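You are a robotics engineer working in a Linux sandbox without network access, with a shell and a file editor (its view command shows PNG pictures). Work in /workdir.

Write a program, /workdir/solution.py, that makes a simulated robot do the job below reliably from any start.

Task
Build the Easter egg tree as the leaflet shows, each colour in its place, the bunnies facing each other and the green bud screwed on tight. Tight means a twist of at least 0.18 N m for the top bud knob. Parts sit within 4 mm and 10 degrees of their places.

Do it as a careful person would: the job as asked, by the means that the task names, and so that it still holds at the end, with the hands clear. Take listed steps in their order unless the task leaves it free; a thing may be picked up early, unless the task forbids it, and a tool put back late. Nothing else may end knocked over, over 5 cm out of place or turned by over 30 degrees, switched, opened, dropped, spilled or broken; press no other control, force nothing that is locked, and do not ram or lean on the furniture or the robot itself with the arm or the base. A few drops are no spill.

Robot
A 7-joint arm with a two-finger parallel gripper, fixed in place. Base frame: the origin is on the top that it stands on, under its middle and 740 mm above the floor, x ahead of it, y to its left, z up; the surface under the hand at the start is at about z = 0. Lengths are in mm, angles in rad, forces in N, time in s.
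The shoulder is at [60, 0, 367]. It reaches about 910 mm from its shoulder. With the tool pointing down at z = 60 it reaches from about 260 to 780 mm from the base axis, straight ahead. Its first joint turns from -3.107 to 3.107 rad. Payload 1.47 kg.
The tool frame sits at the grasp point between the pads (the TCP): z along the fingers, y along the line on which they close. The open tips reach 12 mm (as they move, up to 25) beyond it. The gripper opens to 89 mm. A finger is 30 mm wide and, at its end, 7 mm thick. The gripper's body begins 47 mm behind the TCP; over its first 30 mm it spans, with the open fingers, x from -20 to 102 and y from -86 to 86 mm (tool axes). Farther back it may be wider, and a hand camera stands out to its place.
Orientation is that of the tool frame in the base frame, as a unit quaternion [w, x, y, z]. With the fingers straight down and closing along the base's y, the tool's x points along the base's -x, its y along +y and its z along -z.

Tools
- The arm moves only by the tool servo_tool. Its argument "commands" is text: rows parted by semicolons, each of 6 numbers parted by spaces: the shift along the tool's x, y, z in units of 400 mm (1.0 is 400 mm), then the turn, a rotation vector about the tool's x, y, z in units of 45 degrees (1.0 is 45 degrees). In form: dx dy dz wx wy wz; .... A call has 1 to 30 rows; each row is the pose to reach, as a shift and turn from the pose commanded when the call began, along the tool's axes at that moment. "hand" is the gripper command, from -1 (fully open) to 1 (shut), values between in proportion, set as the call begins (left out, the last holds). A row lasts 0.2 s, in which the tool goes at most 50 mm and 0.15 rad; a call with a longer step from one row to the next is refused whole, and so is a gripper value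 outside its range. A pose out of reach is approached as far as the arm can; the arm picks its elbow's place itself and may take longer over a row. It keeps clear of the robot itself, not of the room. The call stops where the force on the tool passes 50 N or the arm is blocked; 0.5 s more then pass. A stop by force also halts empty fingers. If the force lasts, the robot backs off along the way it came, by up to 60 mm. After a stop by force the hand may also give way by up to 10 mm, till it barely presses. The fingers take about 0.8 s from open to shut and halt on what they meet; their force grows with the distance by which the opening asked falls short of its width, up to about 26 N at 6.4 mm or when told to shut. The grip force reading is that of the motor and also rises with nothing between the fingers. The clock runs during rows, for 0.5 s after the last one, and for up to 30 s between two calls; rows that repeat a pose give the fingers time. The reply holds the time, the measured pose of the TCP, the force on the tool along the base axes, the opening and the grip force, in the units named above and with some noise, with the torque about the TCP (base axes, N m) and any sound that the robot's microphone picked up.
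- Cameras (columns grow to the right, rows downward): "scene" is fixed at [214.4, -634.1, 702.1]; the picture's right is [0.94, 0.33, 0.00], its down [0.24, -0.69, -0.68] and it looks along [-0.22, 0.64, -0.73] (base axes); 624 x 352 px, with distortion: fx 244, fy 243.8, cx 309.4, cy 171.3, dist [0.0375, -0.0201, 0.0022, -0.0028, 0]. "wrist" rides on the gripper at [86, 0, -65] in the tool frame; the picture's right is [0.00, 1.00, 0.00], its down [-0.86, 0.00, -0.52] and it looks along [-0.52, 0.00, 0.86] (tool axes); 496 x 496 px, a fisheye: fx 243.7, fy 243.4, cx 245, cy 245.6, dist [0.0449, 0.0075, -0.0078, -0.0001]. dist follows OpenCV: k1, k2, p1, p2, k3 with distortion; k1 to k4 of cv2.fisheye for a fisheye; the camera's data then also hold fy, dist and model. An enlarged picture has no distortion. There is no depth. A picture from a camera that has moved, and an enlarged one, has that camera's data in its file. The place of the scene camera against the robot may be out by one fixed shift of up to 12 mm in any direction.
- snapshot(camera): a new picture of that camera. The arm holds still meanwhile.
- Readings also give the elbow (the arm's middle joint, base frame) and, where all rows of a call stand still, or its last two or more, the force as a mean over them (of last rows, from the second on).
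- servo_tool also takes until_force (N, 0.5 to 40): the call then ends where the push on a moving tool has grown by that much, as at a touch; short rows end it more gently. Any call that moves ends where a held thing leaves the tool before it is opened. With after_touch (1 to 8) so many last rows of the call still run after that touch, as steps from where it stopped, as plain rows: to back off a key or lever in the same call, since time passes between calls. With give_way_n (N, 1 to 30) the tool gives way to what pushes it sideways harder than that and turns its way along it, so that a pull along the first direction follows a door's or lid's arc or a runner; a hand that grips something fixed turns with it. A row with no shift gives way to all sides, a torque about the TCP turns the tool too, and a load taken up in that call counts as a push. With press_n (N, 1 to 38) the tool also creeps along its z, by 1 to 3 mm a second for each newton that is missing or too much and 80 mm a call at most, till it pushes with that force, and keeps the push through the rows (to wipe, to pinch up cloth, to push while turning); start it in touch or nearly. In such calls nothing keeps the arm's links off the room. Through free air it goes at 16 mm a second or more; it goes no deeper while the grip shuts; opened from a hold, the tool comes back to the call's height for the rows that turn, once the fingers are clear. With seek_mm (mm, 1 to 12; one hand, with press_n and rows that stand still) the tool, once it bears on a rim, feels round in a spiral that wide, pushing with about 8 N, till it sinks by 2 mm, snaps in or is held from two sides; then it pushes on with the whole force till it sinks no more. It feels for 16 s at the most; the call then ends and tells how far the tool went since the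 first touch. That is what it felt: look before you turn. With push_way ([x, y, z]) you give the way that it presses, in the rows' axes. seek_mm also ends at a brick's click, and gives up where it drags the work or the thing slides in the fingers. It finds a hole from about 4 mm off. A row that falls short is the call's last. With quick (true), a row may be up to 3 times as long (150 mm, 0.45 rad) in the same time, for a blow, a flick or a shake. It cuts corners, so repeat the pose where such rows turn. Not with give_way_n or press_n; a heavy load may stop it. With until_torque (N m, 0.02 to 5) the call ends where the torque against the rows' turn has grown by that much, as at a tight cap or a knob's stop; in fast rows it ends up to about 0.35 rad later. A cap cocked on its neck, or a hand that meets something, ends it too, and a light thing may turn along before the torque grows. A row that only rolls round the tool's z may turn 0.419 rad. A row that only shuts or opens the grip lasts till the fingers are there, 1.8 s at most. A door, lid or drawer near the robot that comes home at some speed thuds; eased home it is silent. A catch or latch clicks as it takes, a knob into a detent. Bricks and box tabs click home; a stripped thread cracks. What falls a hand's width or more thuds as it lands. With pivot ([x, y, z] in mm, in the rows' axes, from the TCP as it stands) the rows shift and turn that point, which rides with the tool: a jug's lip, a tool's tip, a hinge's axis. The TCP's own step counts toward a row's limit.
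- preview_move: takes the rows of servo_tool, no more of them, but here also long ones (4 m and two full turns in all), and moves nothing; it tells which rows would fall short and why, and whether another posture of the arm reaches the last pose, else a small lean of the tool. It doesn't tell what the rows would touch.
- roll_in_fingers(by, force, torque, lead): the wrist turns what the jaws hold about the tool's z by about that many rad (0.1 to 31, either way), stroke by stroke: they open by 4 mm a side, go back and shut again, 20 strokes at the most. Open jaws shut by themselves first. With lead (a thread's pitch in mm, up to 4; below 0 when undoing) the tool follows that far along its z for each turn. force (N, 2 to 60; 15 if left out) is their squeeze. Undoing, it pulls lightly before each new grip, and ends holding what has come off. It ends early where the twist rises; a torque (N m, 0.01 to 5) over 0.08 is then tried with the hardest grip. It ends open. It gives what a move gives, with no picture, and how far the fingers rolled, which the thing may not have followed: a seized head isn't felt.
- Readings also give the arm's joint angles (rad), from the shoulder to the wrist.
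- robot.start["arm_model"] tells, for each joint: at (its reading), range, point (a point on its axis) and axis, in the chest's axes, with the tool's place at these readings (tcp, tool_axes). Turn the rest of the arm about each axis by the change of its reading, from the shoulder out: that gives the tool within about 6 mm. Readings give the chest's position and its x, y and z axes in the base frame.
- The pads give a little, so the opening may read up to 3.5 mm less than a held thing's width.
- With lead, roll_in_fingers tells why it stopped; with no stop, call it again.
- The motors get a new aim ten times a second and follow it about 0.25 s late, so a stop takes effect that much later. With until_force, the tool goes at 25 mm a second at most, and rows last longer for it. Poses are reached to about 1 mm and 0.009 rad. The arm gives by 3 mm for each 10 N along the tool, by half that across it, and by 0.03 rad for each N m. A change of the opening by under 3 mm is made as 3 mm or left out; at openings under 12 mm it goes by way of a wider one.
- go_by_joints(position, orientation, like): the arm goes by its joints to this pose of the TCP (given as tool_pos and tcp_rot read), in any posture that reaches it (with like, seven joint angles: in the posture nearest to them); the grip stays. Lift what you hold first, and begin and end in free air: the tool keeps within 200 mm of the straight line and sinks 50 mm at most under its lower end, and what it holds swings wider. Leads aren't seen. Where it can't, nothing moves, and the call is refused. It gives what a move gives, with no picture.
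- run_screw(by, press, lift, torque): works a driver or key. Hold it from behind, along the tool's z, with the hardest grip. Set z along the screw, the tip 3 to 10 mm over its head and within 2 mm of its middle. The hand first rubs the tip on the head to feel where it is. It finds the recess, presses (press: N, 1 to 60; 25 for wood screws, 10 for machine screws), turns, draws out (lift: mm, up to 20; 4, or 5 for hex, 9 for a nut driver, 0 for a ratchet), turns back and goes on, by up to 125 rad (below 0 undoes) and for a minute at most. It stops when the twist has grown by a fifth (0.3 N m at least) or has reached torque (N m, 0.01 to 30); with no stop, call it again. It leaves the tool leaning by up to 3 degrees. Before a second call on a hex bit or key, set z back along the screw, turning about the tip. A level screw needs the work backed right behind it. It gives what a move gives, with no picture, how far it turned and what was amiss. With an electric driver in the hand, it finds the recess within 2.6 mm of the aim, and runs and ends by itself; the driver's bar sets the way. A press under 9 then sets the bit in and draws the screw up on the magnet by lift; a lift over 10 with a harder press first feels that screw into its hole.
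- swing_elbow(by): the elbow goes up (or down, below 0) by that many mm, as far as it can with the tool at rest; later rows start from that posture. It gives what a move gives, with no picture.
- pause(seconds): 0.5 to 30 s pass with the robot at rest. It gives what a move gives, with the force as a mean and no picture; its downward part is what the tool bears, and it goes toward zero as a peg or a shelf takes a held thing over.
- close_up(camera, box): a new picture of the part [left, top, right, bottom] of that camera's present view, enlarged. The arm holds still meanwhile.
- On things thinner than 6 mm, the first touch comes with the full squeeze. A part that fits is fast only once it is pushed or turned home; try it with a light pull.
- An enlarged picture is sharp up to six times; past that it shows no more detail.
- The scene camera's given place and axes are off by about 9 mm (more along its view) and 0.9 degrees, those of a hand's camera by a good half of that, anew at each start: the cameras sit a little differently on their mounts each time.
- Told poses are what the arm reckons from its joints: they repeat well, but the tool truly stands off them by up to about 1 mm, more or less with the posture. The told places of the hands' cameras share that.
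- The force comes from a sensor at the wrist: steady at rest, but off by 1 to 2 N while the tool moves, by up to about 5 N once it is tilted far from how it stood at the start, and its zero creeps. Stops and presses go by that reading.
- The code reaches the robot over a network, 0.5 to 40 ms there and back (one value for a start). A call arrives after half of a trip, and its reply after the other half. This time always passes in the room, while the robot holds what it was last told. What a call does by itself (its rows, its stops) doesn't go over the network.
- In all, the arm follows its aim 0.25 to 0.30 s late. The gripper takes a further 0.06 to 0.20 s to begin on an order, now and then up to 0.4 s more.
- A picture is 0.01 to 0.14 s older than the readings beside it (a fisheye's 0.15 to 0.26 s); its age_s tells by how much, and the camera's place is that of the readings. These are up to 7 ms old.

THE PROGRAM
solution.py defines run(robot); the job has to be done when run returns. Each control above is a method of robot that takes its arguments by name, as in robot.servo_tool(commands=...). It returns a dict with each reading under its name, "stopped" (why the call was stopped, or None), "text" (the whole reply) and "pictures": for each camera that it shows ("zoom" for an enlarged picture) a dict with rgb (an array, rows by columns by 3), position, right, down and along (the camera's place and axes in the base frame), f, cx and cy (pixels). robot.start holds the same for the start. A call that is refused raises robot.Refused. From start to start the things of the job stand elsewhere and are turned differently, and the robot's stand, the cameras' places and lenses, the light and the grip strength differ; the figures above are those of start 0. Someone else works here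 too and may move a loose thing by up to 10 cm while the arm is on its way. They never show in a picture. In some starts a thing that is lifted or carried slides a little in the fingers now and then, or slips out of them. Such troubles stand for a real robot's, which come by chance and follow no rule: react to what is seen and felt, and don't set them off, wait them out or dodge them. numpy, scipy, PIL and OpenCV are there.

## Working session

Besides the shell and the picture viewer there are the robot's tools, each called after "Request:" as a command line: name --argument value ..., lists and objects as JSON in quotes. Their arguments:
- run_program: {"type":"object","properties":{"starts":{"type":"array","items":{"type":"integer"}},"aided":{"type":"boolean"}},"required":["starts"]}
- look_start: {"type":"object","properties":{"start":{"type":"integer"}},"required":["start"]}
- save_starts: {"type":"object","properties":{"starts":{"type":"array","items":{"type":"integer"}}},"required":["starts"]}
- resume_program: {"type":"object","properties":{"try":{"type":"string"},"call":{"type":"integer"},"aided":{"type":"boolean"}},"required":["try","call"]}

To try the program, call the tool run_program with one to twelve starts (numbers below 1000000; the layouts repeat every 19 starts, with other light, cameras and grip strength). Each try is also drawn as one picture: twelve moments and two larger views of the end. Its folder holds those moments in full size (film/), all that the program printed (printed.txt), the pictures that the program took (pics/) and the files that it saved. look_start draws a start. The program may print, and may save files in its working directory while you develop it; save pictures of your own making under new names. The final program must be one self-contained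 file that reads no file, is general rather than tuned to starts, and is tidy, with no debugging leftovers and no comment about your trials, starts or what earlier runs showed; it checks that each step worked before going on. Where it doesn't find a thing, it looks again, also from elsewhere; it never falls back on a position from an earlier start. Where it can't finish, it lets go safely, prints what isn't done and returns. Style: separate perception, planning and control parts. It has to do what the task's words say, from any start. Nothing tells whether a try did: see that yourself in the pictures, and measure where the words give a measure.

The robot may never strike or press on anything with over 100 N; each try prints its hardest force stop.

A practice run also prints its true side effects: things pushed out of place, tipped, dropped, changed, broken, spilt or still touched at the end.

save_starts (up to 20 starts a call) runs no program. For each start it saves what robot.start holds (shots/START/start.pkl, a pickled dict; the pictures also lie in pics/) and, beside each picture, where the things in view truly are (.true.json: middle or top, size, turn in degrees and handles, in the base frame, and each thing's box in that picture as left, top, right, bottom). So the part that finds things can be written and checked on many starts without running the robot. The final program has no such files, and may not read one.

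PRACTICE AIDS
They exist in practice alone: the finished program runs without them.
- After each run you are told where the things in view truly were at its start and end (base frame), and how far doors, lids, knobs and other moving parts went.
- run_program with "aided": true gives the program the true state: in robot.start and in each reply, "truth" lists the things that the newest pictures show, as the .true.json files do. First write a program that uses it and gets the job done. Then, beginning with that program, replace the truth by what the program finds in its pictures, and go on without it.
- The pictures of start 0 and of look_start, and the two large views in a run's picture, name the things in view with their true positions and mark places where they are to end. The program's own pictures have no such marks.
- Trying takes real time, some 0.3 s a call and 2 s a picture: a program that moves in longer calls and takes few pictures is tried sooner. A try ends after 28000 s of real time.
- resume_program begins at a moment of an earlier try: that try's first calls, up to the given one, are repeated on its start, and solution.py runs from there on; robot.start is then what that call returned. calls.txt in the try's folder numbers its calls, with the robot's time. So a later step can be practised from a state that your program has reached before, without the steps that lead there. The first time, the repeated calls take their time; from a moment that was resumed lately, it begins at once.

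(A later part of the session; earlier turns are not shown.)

View /workdir/tmp/ends.png

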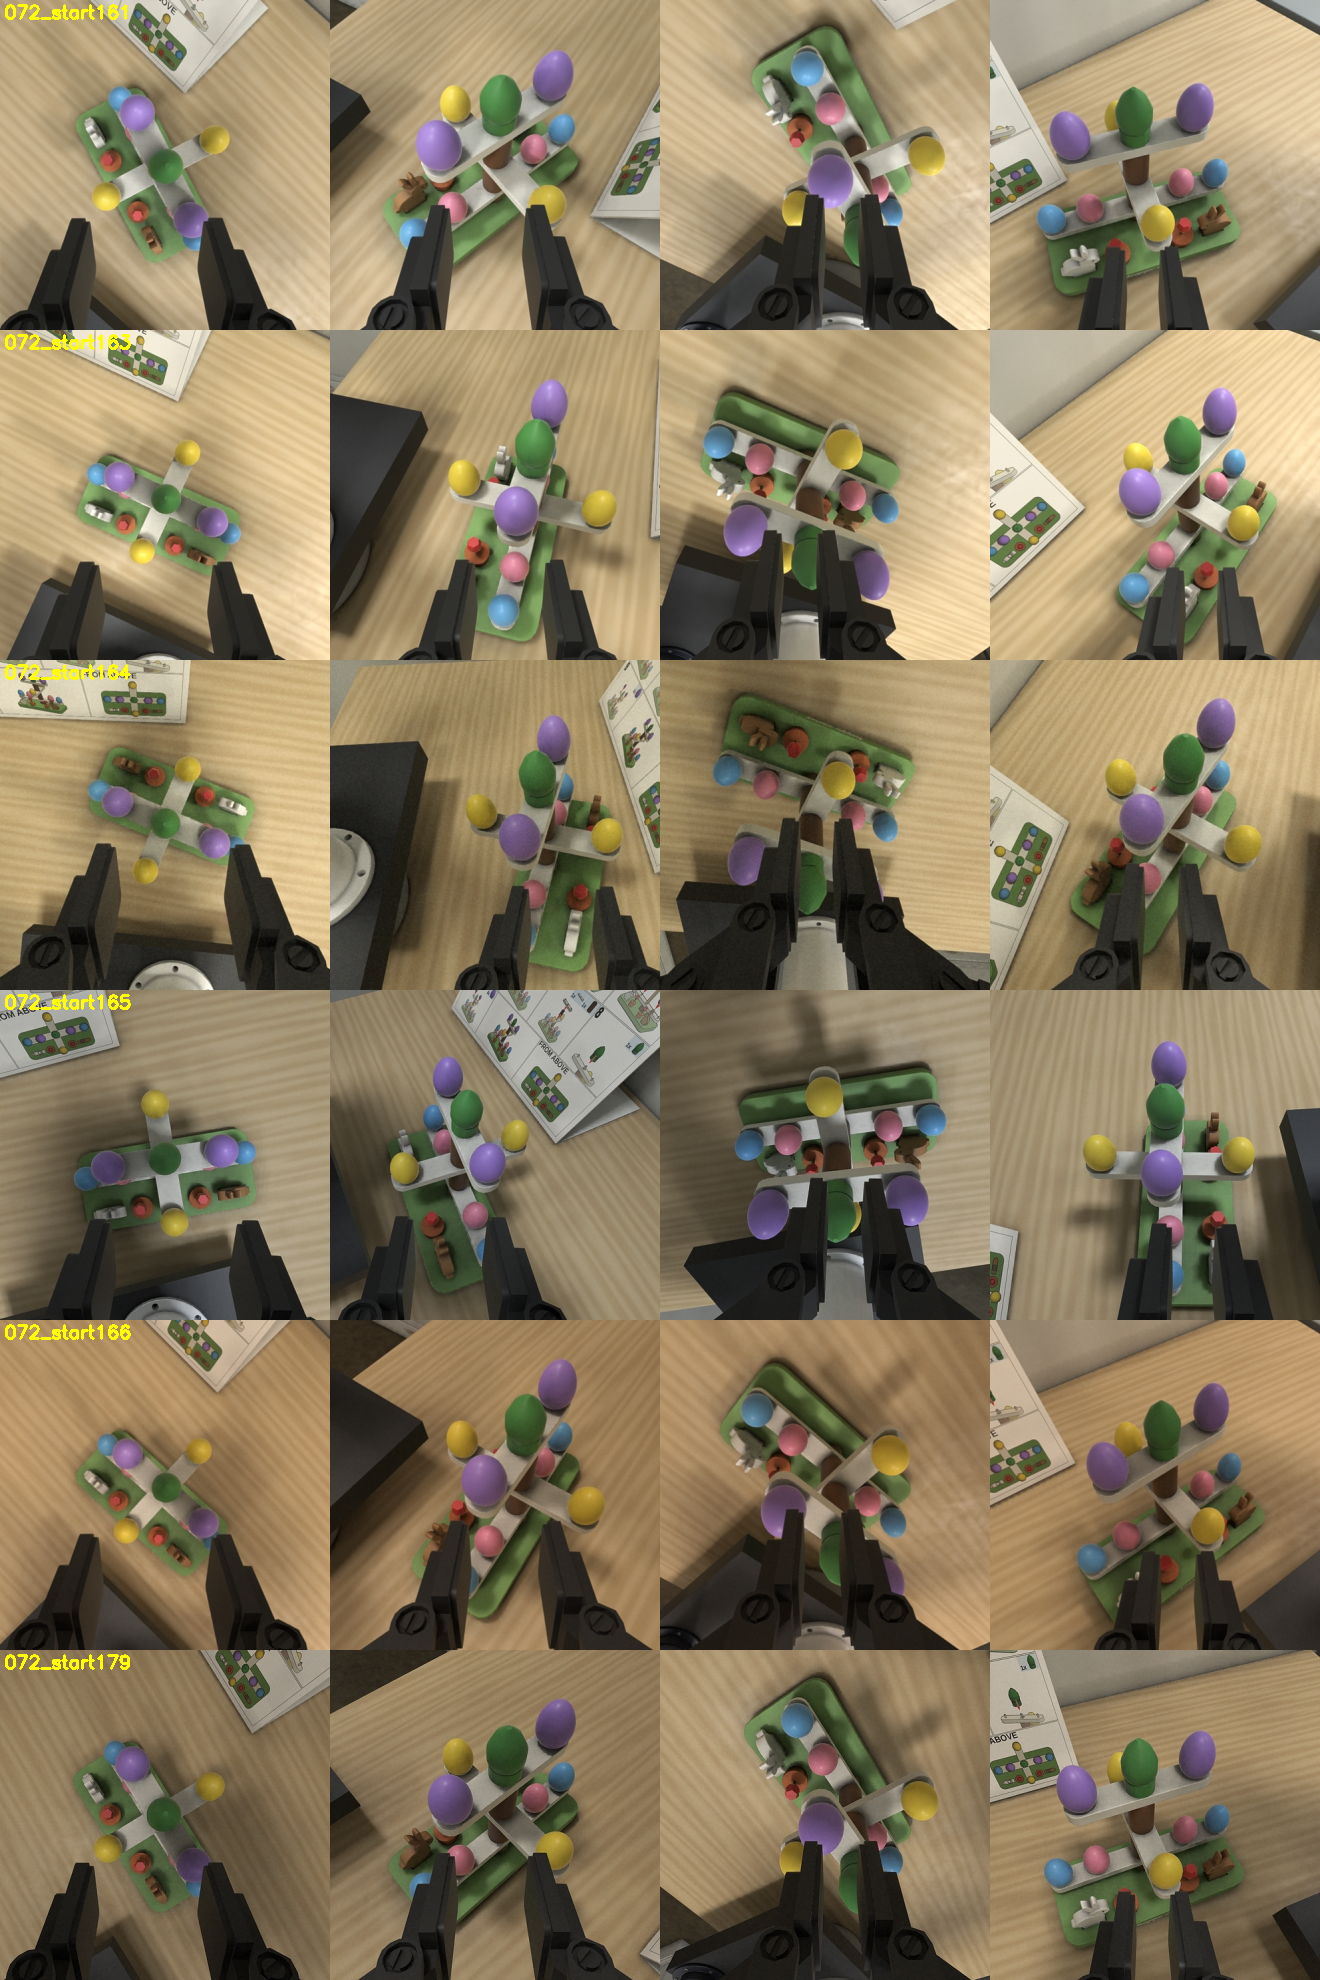

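Request:
run_program --starts '[167,168,169,170,171,172]'

```text
start 167: the program ran to its end; ended at 1420 s after 968 calls; force stops 0; side effects: none; picture: runs/073_start167/film.png
truly, at the start (base frame, mm): tree stand middle [468.0, 38.0, 97.0], turned 12.0 degrees; short trunk sleeve middle [306.0, 432.0, 11.0], turned -5.0 degrees; long branch middle [220.0, 207.0, 12.0], turned 113.0 degrees; painted egg middle [484.0, -215.0, 21.0], turned -49.0 degrees; painted egg middle [250.0, -133.0, 21.0], turned 10.0 degrees; painted egg middle [267.0, 23.0, 21.0], turned 161.0 degrees; painted egg middle [115.0, -261.0, 21.0], turned -12.0 degrees; long trunk sleeve middle [269.0, 607.0, 25.0], turned -6.0 degrees; medium branch middle [162.0, 421.0, 12.0], turned 21.0 degrees; painted egg middle [224.0, -433.0, 21.0], turned 1.0 degrees; painted egg middle [429.0, -354.0, 21.0], turned -101.0 degrees; long trunk sleeve middle [356.0, 390.0, 25.0], turned 1.0 degrees; short branch middle [390.0, 520.0, 12.0], turned 165.0 degrees; painted egg middle [173.0, -155.0, 21.0], turned 49.0 degrees; painted egg middle [168.0, -236.0, 21.0], turned 6.0 degrees; wooden bunny middle [388.0, -103.0, 38.0], turned -75.0 degrees
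truly, at the end (base frame, mm): tree stand middle [468.0, 38.0, 97.0], turned 12.0 degrees; short trunk sleeve middle [464.0, 58.0, 34.0], turned -53.0 degrees; long branch middle [464.0, 57.0, 56.0], turned -168.0 degrees; painted egg middle [405.0, 44.0, 78.0], turned 8.0 degrees; painted egg middle [522.0, 70.0, 78.0], turned 35.0 degrees; painted egg middle [569.0, 81.0, 78.0], turned -129.0 degrees; painted egg middle [358.0, 34.0, 78.0], turned 89.0 degrees; long trunk sleeve middle [464.0, 58.0, 82.0], turned 88.0 degrees; medium branch middle [464.0, 58.0, 118.0], turned -78.0 degrees; painted egg middle [450.0, 126.0, 140.0], turned 174.0 degrees; painted egg middle [478.0, -10.0, 140.0], turned -119.0 degrees; long trunk sleeve middle [464.0, 57.0, 144.0], turned -38.0 degrees; short branch middle [464.0, 58.0, 180.0], turned -168.0 degrees; painted egg middle [518.0, 69.0, 201.0], turned 120.0 degrees; painted egg middle [410.0, 47.0, 201.0], turned -47.0 degrees; wooden bunny middle [386.0, -13.0, 53.0], turned 12.0 degrees
The tree is built and the bud is tight.

start 168: the program ran to its end; ended at 1656 s after 1069 calls; force stops 0; side effects: none; picture: runs/073_start168/film.png
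truly, at the start (base frame, mm): tree stand middle [250.0, -102.0, 97.0], turned -108.0 degrees; short trunk sleeve middle [207.0, 408.0, 11.0], turned 122.0 degrees; long branch middle [406.0, -62.0, 12.0], turned 77.0 degrees; painted egg middle [621.0, -260.0, 21.0], turned 63.0 degrees; painted egg middle [167.0, -412.0, 21.0], turned 80.0 degrees; painted egg middle [116.0, -150.0, 21.0], turned -82.0 degrees; painted egg middle [99.0, -492.0, 21.0], turned 8.0 degrees; long trunk sleeve middle [401.0, 144.0, 25.0], turned 173.0 degrees; medium branch middle [68.0, 279.0, 12.0], turned -89.0 degrees; painted egg middle [297.0, -570.0, 21.0], turned -113.0 degrees; painted egg middle [471.0, -228.0, 21.0], turned 172.0 degrees; long trunk sleeve middle [156.0, 182.0, 25.0], turned 107.0 degrees; short branch middle [238.0, 110.0, 12.0], turned -165.0 degrees; painted egg middle [355.0, -414.0, 21.0], turned 165.0 degrees; painted egg middle [174.0, -307.0, 21.0], turned 65.0 degrees; wooden bunny middle [309.0, -348.0, 38.0], turned -106.0 degrees
truly, at the end (base frame, mm): tree stand middle [250.0, -102.0, 97.0], turned -108.0 degrees; short trunk sleeve middle [268.0, -108.0, 34.0], turned 13.0 degrees; long branch middle [269.0, -108.0, 56.0], turned -108.0 degrees; painted egg middle [250.0, -165.0, 78.0], turned 105.0 degrees; painted egg middle [288.0, -51.0, 78.0], turned -134.0 degrees; painted egg middle [303.0, -5.0, 78.0], turned 31.0 degrees; painted egg middle [236.0, -210.0, 78.0], turned 17.0 degrees; long trunk sleeve middle [268.0, -108.0, 82.0], turned -40.0 degrees; medium branch middle [269.0, -108.0, 118.0], turned 162.0 degrees; painted egg middle [335.0, -129.0, 140.0], turned -88.0 degrees; painted egg middle [202.0, -86.0, 140.0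], turned 169.0 degrees; long trunk sleeve middle [269.0, -107.0, 144.0], turned 180.0 degrees; short branch middle [269.0, -108.0, 180.0], turned 72.0 degrees; painted egg middle [252.0, -160.0, 201.0], turned 117.0 degrees; painted egg middle [286.0, -54.0, 201.0], turned -163.0 degrees; wooden bunny middle [245.0, -5.0, 53.0], turned -108.0 degrees
Setback: the blue egg has moved.
The tree is built and the bud is tight.

start 169: the program ran to its end; ended at 1786 s after 1194 calls; force stops 0; side effects: none; picture: runs/073_start169/film.png
truly, at the start (base frame, mm): tree stand middle [229.0, 123.0, 97.0], turned -90.0 degrees; short trunk sleeve middle [270.0, 530.0, 11.0], turned 71.0 degrees; long branch middle [319.0, 331.0, 12.0], turned 4.0 degrees; painted egg middle [444.0, -176.0, 21.0], turned 103.0 degrees; painted egg middle [503.0, -15.0, 21.0], turned 87.0 degrees; painted egg middle [223.0, -94.0, 21.0], turned -104.0 degrees; painted egg middle [338.0, -231.0, 21.0], turned 50.0 degrees; long trunk sleeve middle [326.0, 507.0, 25.0], turned 30.0 degrees; medium branch middle [227.0, 602.0, 12.0], turned -163.0 degrees; painted egg middle [447.0, -15.0, 21.0], turned 170.0 degrees; painted egg middle [306.0, -161.0, 21.0], turned 12.0 degrees; long trunk sleeve middle [427.0, 412.0, 25.0], turned -24.0 degrees; short branch middle [300.0, 413.0, 12.0], turned -13.0 degrees; painted egg middle [416.0, -297.0, 21.0], turned -140.0 degrees; painted egg middle [157.0, -374.0, 21.0], turned 25.0 degrees; wooden bunny middle [352.0, -1.0, 38.0], turned -65.0 degrees
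truly, at the end (base frame, mm): tree stand middle [320.0, 123.0, 97.0], turned -78.0 degrees; short trunk sleeve middle [340.0, 127.0, 34.0], turned 54.0 degrees; long branch middle [340.0, 128.0, 56.0], turned 102.0 degrees; painted egg middle [327.0, 186.0, 78.0], turned -140.0 degrees; painted egg middle [352.0, 69.0, 78.0], turned -4.0 degrees; painted egg middle [363.0, 22.0, 78.0], turned -138.0 degrees; painted egg middle [317.0, 234.0, 78.0], turned 178.0 degrees; long trunk sleeve middle [340.0, 128.0, 82.0], turned -18.0 degrees; medium branch middle [340.0, 128.0, 118.0], turned -169.0 degrees; painted egg middle [272.0, 113.0, 140.0], turned -179.0 degrees; painted egg middle [409.0, 142.0, 140.0], turned 69.0 degrees; long trunk sleeve middle [340.0, 128.0, 144.0], turned -72.0 degrees; short branch middle [340.0, 127.0, 180.0], turned 101.0 degrees; painted egg middle [329.0, 182.0, 201.0], turned -2.0 degrees; painted egg middle [350.0, 73.0, 201.0], turned 21.0 degrees; wooden bunny middle [268.0, 204.0, 53.0], turned -77.0 degrees
Setback: the short sleeve sits too badly in the hand.
The tree is built and the bud is tight.

start 170: the program ran to its end; ended at 1513 s after 1006 calls; force stops 0; side effects: none; picture: runs/073_start170/film.png
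truly, at the start (base frame, mm): tree stand middle [258.0, 5.0, 97.0], turned -79.0 degrees; long branch middle [273.0, 196.0, 12.0], turned -8.0 degrees; painted egg middle [269.0, -313.0, 21.0], turned 142.0 degrees; painted egg middle [563.0, -226.0, 21.0], turned 97.0 degrees; painted egg middle [203.0, -276.0, 21.0], turned -170.0 degrees; painted egg middle [185.0, -439.0, 21.0], turned -29.0 degrees; long trunk sleeve middle [376.0, 455.0, 25.0], turned -60.0 degrees; medium branch middle [280.0, 290.0, 12.0], turned 3.0 degrees; painted egg middle [404.0, -272.0, 21.0], turned -113.0 degrees; painted egg middle [472.0, -116.0, 21.0], turned 118.0 degrees; long trunk sleeve middle [417.0, 259.0, 25.0], turned 20.0 degrees; short branch middle [303.0, 465.0, 12.0], turned -87.0 degrees; painted egg middle [140.0, -274.0, 21.0], turned -165.0 degrees; painted egg middle [401.0, -92.0, 21.0], turned 151.0 degrees; wooden bunny middle [277.0, -227.0, 38.0], turned -108.0 degrees; potted wooden tulip middle [489.0, -208.0, 31.0], turned -63.0 degrees
truly, at the end (base frame, mm): tree stand middle [260.0, 5.0, 97.0], turned -91.0 degrees; short trunk sleeve middle [279.0, 6.0, 34.0], turned -12.0 degrees; long branch middle [280.0, 5.0, 56.0], turned 90.0 degrees; painted egg middle [279.0, -54.0, 78.0], turned 126.0 degrees; painted egg middle [280.0, 65.0, 78.0], turned -128.0 degrees; painted egg middle [279.0, -102.0, 78.0], turned 131.0 degrees; painted egg middle [281.0, 113.0, 78.0], turned 121.0 degrees; long trunk sleeve middle [281.0, 5.0, 82.0], turned -105.0 degrees; medium branch middle [280.0, 5.0, 118.0], turned -1.0 degrees; painted egg middle [349.0, 4.0, 140.0], turned -100.0 degrees; painted egg middle [210.0, 6.0, 140.0], turned 147.0 degrees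; long trunk sleeve middle [279.0, 5.0, 144.0], turned -39.0 degrees; short branch middle [280.0, 5.0, 180.0], turned -91.0 degrees; painted egg middle [279.0, -50.0, 201.0], turned 179.0 degrees; painted egg middle [280.0, 61.0, 201.0], turned -105.0 degrees; wooden bunny middle [227.0, 96.0, 53.0], turned -90.0 degrees
The tree is built and the bud is tight.

start 171: the program ran to its end; ended at 1424 s after 965 calls; force stops 0; side effects: none; picture: runs/073_start171/film.png
truly, at the start (base frame, mm): tree stand middle [327.0, 129.0, 97.0], turned -94.0 degrees; short trunk sleeve middle [343.0, 615.0, 11.0], turned 166.0 degrees; long branch middle [332.0, 307.0, 12.0], turned 5.0 degrees; painted egg middle [445.0, -327.0, 21.0], turned 27.0 degrees; painted egg middle [506.0, -86.0, 21.0], turned -3.0 degrees; painted egg middle [329.0, -144.0, 21.0], turned -179.0 degrees; painted egg middle [279.0, -253.0, 21.0], turned 52.0 degrees; long trunk sleeve middle [286.0, 494.0, 25.0], turned -123.0 degrees; medium branch middle [355.0, 400.0, 12.0], turned -178.0 degrees; painted egg middle [197.0, -247.0, 21.0], turned -25.0 degrees; painted egg middle [413.0, -214.0, 21.0], turned 49.0 degrees; long trunk sleeve middle [378.0, 484.0, 25.0], turned 126.0 degrees; short branch middle [110.0, 460.0, 12.0], turned 112.0 degrees; painted egg middle [432.0, -38.0, 21.0], turned 165.0 degrees; painted egg middle [62.0, -292.0, 21.0], turned 115.0 degrees; wooden bunny middle [221.0, -134.0, 38.0], turned -65.0 degrees
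truly, at the end (base frame, mm): tree stand middle [327.0, 129.0, 97.0], turned -94.0 degrees; short trunk sleeve middle [346.0, 126.0, 34.0], turned -63.0 degrees; long branch middle [347.0, 127.0, 56.0], turned 85.0 degrees; painted egg middle [341.0, 68.0, 78.0], turned -20.0 degrees; painted egg middle [351.0, 187.0, 78.0], turned 82.0 degrees; painted egg middle [338.0, 19.0, 78.0], turned 147.0 degrees; painted egg middle [355.0, 235.0, 78.0], turned -163.0 degrees; long trunk sleeve middle [347.0, 127.0, 144.0], turned 174.0 degrees; medium branch middle [346.0, 127.0, 118.0], turned 175.0 degrees; painted egg middle [415.0, 121.0, 139.0], turned 31.0 degrees; painted egg middle [276.0, 133.0, 140.0], turned -149.0 degrees; long trunk sleeve middle [346.0, 128.0, 82.0], turned 77.0 degrees; short branch middle [347.0, 127.0, 180.0], turned 85.0 degrees; painted egg middle [342.0, 72.0, 201.0], turned 114.0 degrees; painted egg middle [352.0, 183.0, 201.0], turned -70.0 degrees; wooden bunny middle [299.0, 222.0, 53.0], turned -94.0 degrees
The tree is built and the bud is tight.

start 172: the program ran to its end; ended at 1631 s after 1112 calls; force stops 0; side effects: none; picture: runs/073_start172/film.png
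truly, at the start (base frame, mm): tree stand middle [277.0, -117.0, 97.0], turned -141.0 degrees; short trunk sleeve middle [602.0, 40.0, 11.0], turned -49.0 degrees; long branch middle [431.0, 29.0, 12.0], turned -55.0 degrees; painted egg middle [-106.0, -401.0, 21.0], turned -71.0 degrees; painted egg middle [156.0, -345.0, 21.0], turned 44.0 degrees; painted egg middle [52.0, -387.0, 21.0], turned 47.0 degrees; painted egg middle [431.0, -454.0, 21.0], turned 109.0 degrees; long trunk sleeve middle [267.0, 194.0, 25.0], turned -43.0 degrees; medium branch middle [529.0, 256.0, 12.0], turned -80.0 degrees; painted egg middle [129.0, -571.0, 21.0], turned 62.0 degrees; painted egg middle [119.0, -224.0, 21.0], turned 82.0 degrees; long trunk sleeve middle [421.0, -126.0, 25.0], turned 14.0 degrees; short branch middle [494.0, 80.0, 12.0], turned -51.0 degrees; painted egg middle [-108.0, -175.0, 21.0], turned 127.0 degrees; painted egg middle [207.0, -516.0, 21.0], turned 30.0 degrees; wooden bunny middle [235.0, -370.0, 38.0], turned -158.0 degrees
truly, at the end (base frame, mm): tree stand middle [288.0, -134.0, 97.0], turned -128.0 degrees; short trunk sleeve middle [303.0, -146.0, 34.0], turned -92.0 degrees; long branch middle [304.0, -146.0, 56.0], turned 52.0 degrees; painted egg middle [267.0, -193.0, 78.0], turned -94.0 degrees; painted egg middle [340.0, -99.0, 78.0], turned 171.0 degrees; painted egg middle [369.0, -61.0, 78.0], turned 160.0 degrees; painted egg middle [237.0, -232.0, 78.0], turned 161.0 degrees; long trunk sleeve middle [304.0, -146.0, 82.0], turned 40.0 degrees; medium branch middle [303.0, -146.0, 118.0], turned 142.0 degrees; painted egg middle [248.0, -103.0, 140.0], turned 128.0 degrees; painted egg middle [358.0, -189.0, 140.0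], turned 133.0 degrees; long trunk sleeve middle [303.0, -147.0, 144.0], turned -9.0 degrees; short branch middle [303.0, -147.0, 180.0], turned 52.0 degrees; painted egg middle [269.0, -190.0, 201.0], turned 120.0 degrees; painted egg middle [338.0, -103.0, 201.0], turned 157.0 degrees; wooden bunny middle [316.0, -42.0, 53.0], turned -128.0 degrees
Setback: the stand is not where it should be.
The tree is built and the bud is tight.
```

```bash
cd /workdir; python3 dev/ends.py 073; cat dev/ends.py
```

```text
import sys,glob,cv2,numpy as np
rows=[]
for d in sorted(glob.glob(f'/workdir/runs/{sys.argv[1]}*')):
    if len(sys.argv)>2 and d.split('start')[1] not in sys.argv[2:]: continue
    z=sorted(glob.glob(d+'/pics/*_zoom.png'),key=lambda p:int(p.split('/')[-1].split('_')[0]))[-6:]
    ims=[cv2.resize(cv2.imread(z[i]),(330,330),interpolation=cv2.INTER_AREA) for i in (0,1,3,5)]
    cv2.putText(ims[0],d.split('/')[-1],(4,18),0,0.6,(0,255,255),2); rows.append(np.hstack(ims))
cv2.imwrite('/workdir/tmp/ends.png',np.vstack(rows))
```

View /workdir/tmp/ends.png

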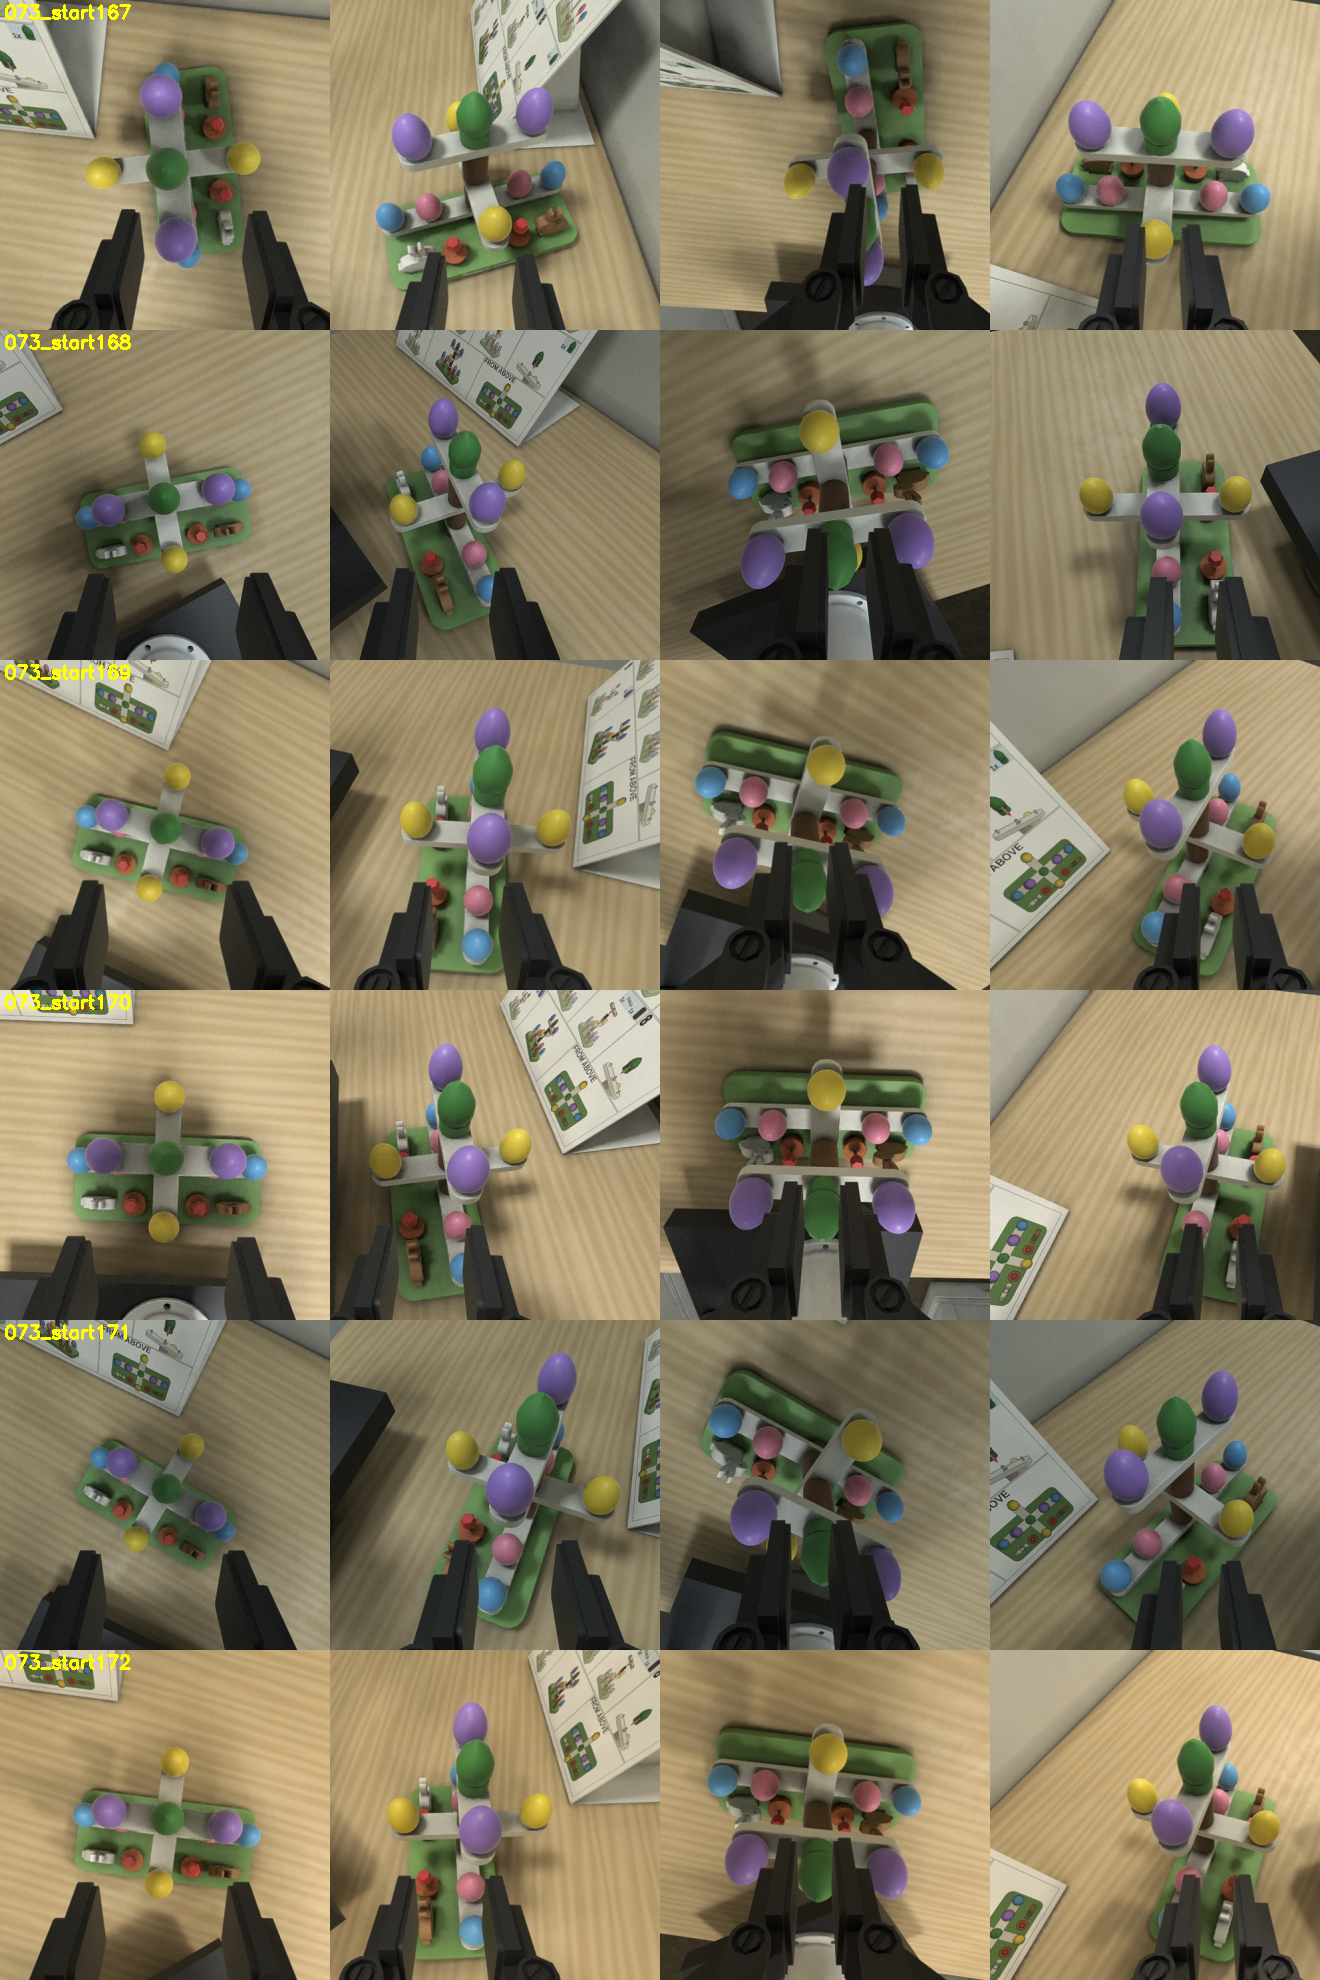

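```bash
cd /workdir; ls runs/073_start172 | head; tail -30 runs/073_start172/calls.txt | cut -c1-220; cat runs/072_start179/printed.txt; grep -n "twist\|TIGHT" solution.py | head -40
```

```text
calls.txt
film
film.png
pics
printed.txt
solution.py
1083 1590.9 s servo_tool
1084 1590.9 s snapshot
1085 1590.9 s close_up
1086 1591.0 s preview_move
1087 1593.8 s servo_tool
1088 1595.0 s swing_elbow
1089 1596.6 s servo_tool
1090 1596.6 s snapshot
1091 1596.6 s close_up
1092 1596.7 s preview_move
1093 1600.4 s servo_tool
1094 1602.1 s swing_elbow
1095 1603.2 s servo_tool
1096 1603.2 s snapshot
1097 1603.2 s close_up
1098 1603.3 s preview_move
1099 1607.1 s servo_tool
1100 1608.1 s swing_elbow
1101 1609.2 s servo_tool
1102 1609.3 s snapshot
1103 1609.3 s close_up
1104 1609.3 s preview_move
1105 1612.1 s servo_tool
1106 1613.6 s swing_elbow
1107 1614.8 s servo_tool
1108 1614.8 s snapshot
1109 1614.8 s close_up
1110 1627.3 s preview_move
1111 1629.5 s servo_tool
1112 1630.7 s swing_elbow
Setback: the white bunny found no way in.
Setback: there is no free route.
Setback: the bud has slipped out of the hand.
Setback: there is no free route.
Setback: there is no room round the bud.
Setback: there is no free route.
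Setback: there is no free route.
Setback: there is no free route.
The tree is built and the bud is tight.
192:PLACE_TOLERANCE, ANGLE_TOLERANCE, TIGHT_TORQUE = 4.0, 10.0, 0.18
2123:        """Turns what is between the fingers, then winds the open hand back to home; returns whether the twist rose."""
2129:        return "twist" in (stopped or "")
2131:    def twist(self):
2168:BUD_OPENING, SURE_TORQUE = 45.0, 1.2 * TIGHT_TORQUE
2186:        self.in_transit = self.bud_grasp = self.bud_twist = None
2525:            if arm.roll(home, BUD_OPENING, by=20, force=15, torque=TIGHT_TORQUE, lead=THREAD_LEAD):
2527:        twists = []
2528:        while len(twists) < 3 and max(twists, default=0) < 1.6 * TIGHT_TORQUE:
2529:            arm.roll(home, BUD_OPENING, by=1.5, force=60, torque=2 * TIGHT_TORQUE)
2530:            twists.append(arm.twist())
2531:        require(max(twists) > SURE_TORQUE or self.setbacks > 1, "the bud does not come tight")
2532:        self.bud_twist = max(twists)
2564:            self.bud_grasp, self.bud_twist = shift(0, 0, THREAD_LENGTH) @ symmetry @ transfer.grasp, None
2607:            if step.kind is BUD and self.bud_twist is None:
2627:        if self.bud_twist is None or self.bud_twist <= SURE_TORQUE:
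```

View /workdir/runs/073_start172/film.png

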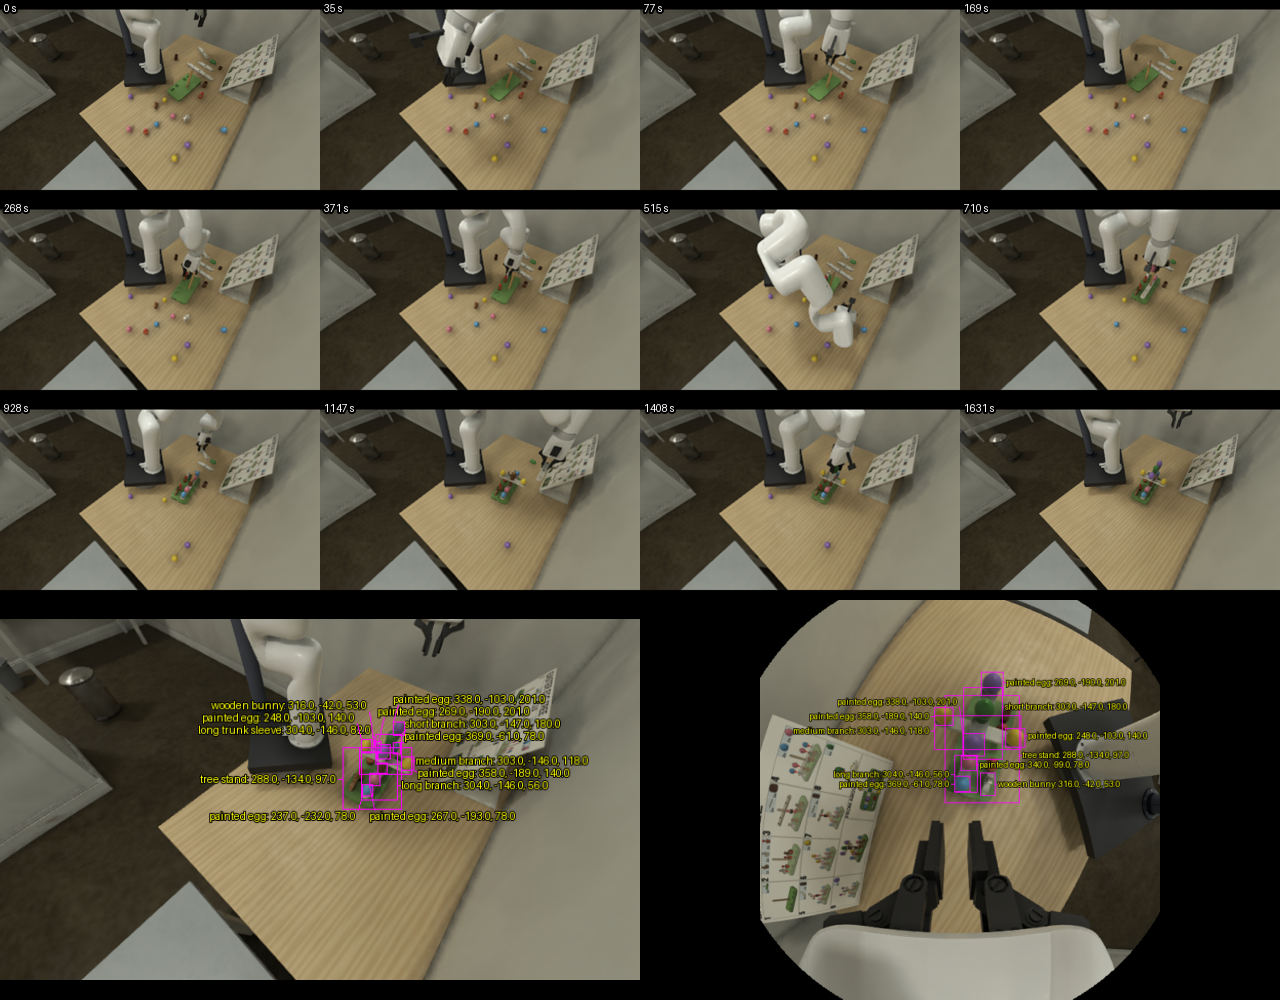

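```bash
cd /workdir; sed -n 2620,2642p solution.py; python3 - <<'E'
import numpy as np
T={167:((468,38,12),[(464,58),(464,57),(464,58),(464,58),(464,57),(464,58)],[(405,44),(522,70),(569,81),(358,34),(450,126),(478,-10),(518,69),(410,47)],(386,-13,12),(-168,-78,-168)),
168:((250,-102,-108),[(268,-108),(269,-108),(268,-108),(269,-108),(269,-107),(269,-108)],[(250,-165),(288,-51),(303,-5),(236,-210),(335,-129),(202,-86),(252,-160),(286,-54)],(245,-5,-108),(-108,162,72)),
169:((320,123,-78),[(340,127),(340,128),(340,128),(340,128),(340,128),(340,127)],[(327,186),(352,69),(363,22),(317,234),(272,113),(409,142),(329,182),(350,73)],(268,204,-77),(102,-169,101)),
170:((260,5,-91),[(279,6),(280,5),(281,5),(280,5),(279,5),(280,5)],[(279,-54),(280,65),(279,-102),(281,113),(349,4),(210,6),(279,-50),(280,61)],(227,96,-90),(90,-1,-91)),
171:((327,129,-94),[(346,126),(347,127),(347,127),(346,127),(346,128),(347,127)],[(341,68),(351,187),(338,19),(355,235),(415,121),(276,133),(342,72),(352,183)],(299,222,-94),(85,175,85)),
172:((288,-134,-128),[(303,-146),(304,-146),(304,-146),(303,-146),(303,-147),(303,-147)],[(267,-193),(340,-99),(369,-61),(237,-232),(248,-103),(358,-189),(269,-190),(338,-103)],(316,-42,-128),(52,142,52))}
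nom=[(s*d,20) for s in(1,-1) for d in(60,108,55)]+[(0,20+70),(0,20-70)]
for k,((x,y,a),tr,eg,b,br) in T.items():
    t=np.radians(a);R=np.array([[np.cos(t),np.sin(t)],[-np.sin(t),np.cos(t)]]);L=lambda p:R@(np.array(p[:2])-(x,y))
    print(k,'trunk %.1f'%max(np.hypot(*(L(p)-(0,20))) for p in tr),'eggs %.1f'%max(min(np.hypot(*(L(p)-n)) for n in nom) for p in eg),'bunny',L(b).round(1),b[2]-a,'branches',[(q-a+45)%90-45 for q in br])
E
cat dev/pics.py | head -20; cat dev/poses.py | head -20
```

```text
    def finish(self):
        """Leaves the hand empty and high above the table, and tells what is not done."""
        with contextlib.suppress(Trouble):
            self.free_hand()
            if self.scene.stand:
                self.arm.unwind(self.space())
        undone = [step.kind.name for step in self.steps if step in self.missing() + self.doubtful]
        if self.bud_twist is None or self.bud_twist <= SURE_TORQUE:
            undone.append("tightening the bud")
        print("Not done: " + ", ".join(undone) if undone else "The tree is built and the bud is tight.")

    def run(self):
        for _ in range(self.SETBACKS_IN_ALL):
            try:
                self.work()
                break
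            except Exception as trouble:  # whatever goes wrong, the hand is made safe and everything is looked at anew
                print(f"Setback: {trouble}.")
                self.setbacks += 1
                self.back_off(trouble)
                if self.setbacks == self.SETBACKS_IN_A_ROW:
                    break
        self.finish()
167 trunk 0.6 eggs 1.1 bunny [-90.8 -32.8] 0 branches [0, 0, 0]
168 trunk 1.2 eggs 1.9 bunny [-90.7 -34.7] 0 branches [0, 0, 0]
169 trunk 0.9 eggs 1.4 bunny [-90. -34.] 1 branches [0, -1, -1]
170 trunk 1.7 eggs 1.7 bunny [-90.4 -34.6] 1 branches [1, 0, 0]
171 trunk 1.9 eggs 2.5 bunny [-90.8 -34.4] 0 branches [-1, -1, -1]
172 trunk 1.0 eggs 1.3 bunny [-89.7 -34.6] 0 branches [0, 0, 0]
import json
class Pics:
    """Views from the pics folder of a try of the final build."""
    def __init__(s,run):
        s.d=glob.glob(f'/workdir/runs/{run}*')[0]; s.cam=Camera()
        calls=[l.split() for l in open(s.d+'/calls.txt') if l.split()[-1] in('snapshot','close_up')]
        js=sorted(glob.glob(s.d+'/pics/*.json'),key=lambda p:int(p.split('/')[-1].split('_')[0])); s.files=dict(zip([int(c[0]) for c in calls],js[len(js)-len(calls):]))
    def view(s,call,gap=88.8):
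        p=json.load(open(s.files[call])); p['rgb']=cv2.imread(s.files[call][:-4]+'png')[...,::-1].copy(); return View(s.cam,p,gap)
    def surveys(s):
        ks=sorted(s.files); out=[]
        for k in ks:
            if 'wrist' in s.files[k] and k+1 in s.files and k+2 in s.files and 'zoom' in s.files[k+2]:
                if out and k-out[-1][-1]<22: out[-1]+=[k,k+1,k+2]
                else: out.append([k,k+1,k+2])
        return [o for o in out if len(o)>9]
exec(open('/workdir/dev/lib.py').read())
import json
d=glob.glob(f'/workdir/runs/{sys.argv[1]}*')[0]
calls=[l.split() for l in open(d+'/calls.txt') if l.split()[-1] in('snapshot','close_up')]
js=sorted(glob.glob(d+'/pics/*.json'),key=lambda p:int(p.split('/')[-1].split('_')[0])); js=js[len(js)-len(calls):]
last=None
for c,p in zip(calls,js):
    if int(sys.argv[2])<=int(c[0])<=int(sys.argv[3]):
        j=json.load(open(p))
        if 'wrist' in p:
            T=pose(j['position'],np.c_[j['right'],j['down'],j['along']])@inv(CAMERA_MOUNT); u,_,v=np.linalg.svd(T[:3,:3]); T[:3,:3]=u@v
            if to_polar(T)[2]<320: print(c[0],c[1].split('.')[0]+'s',p.split('/')[-1].split('_')[0],*to_polar(T).round().astype(int)[:5],end=' | ')
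```

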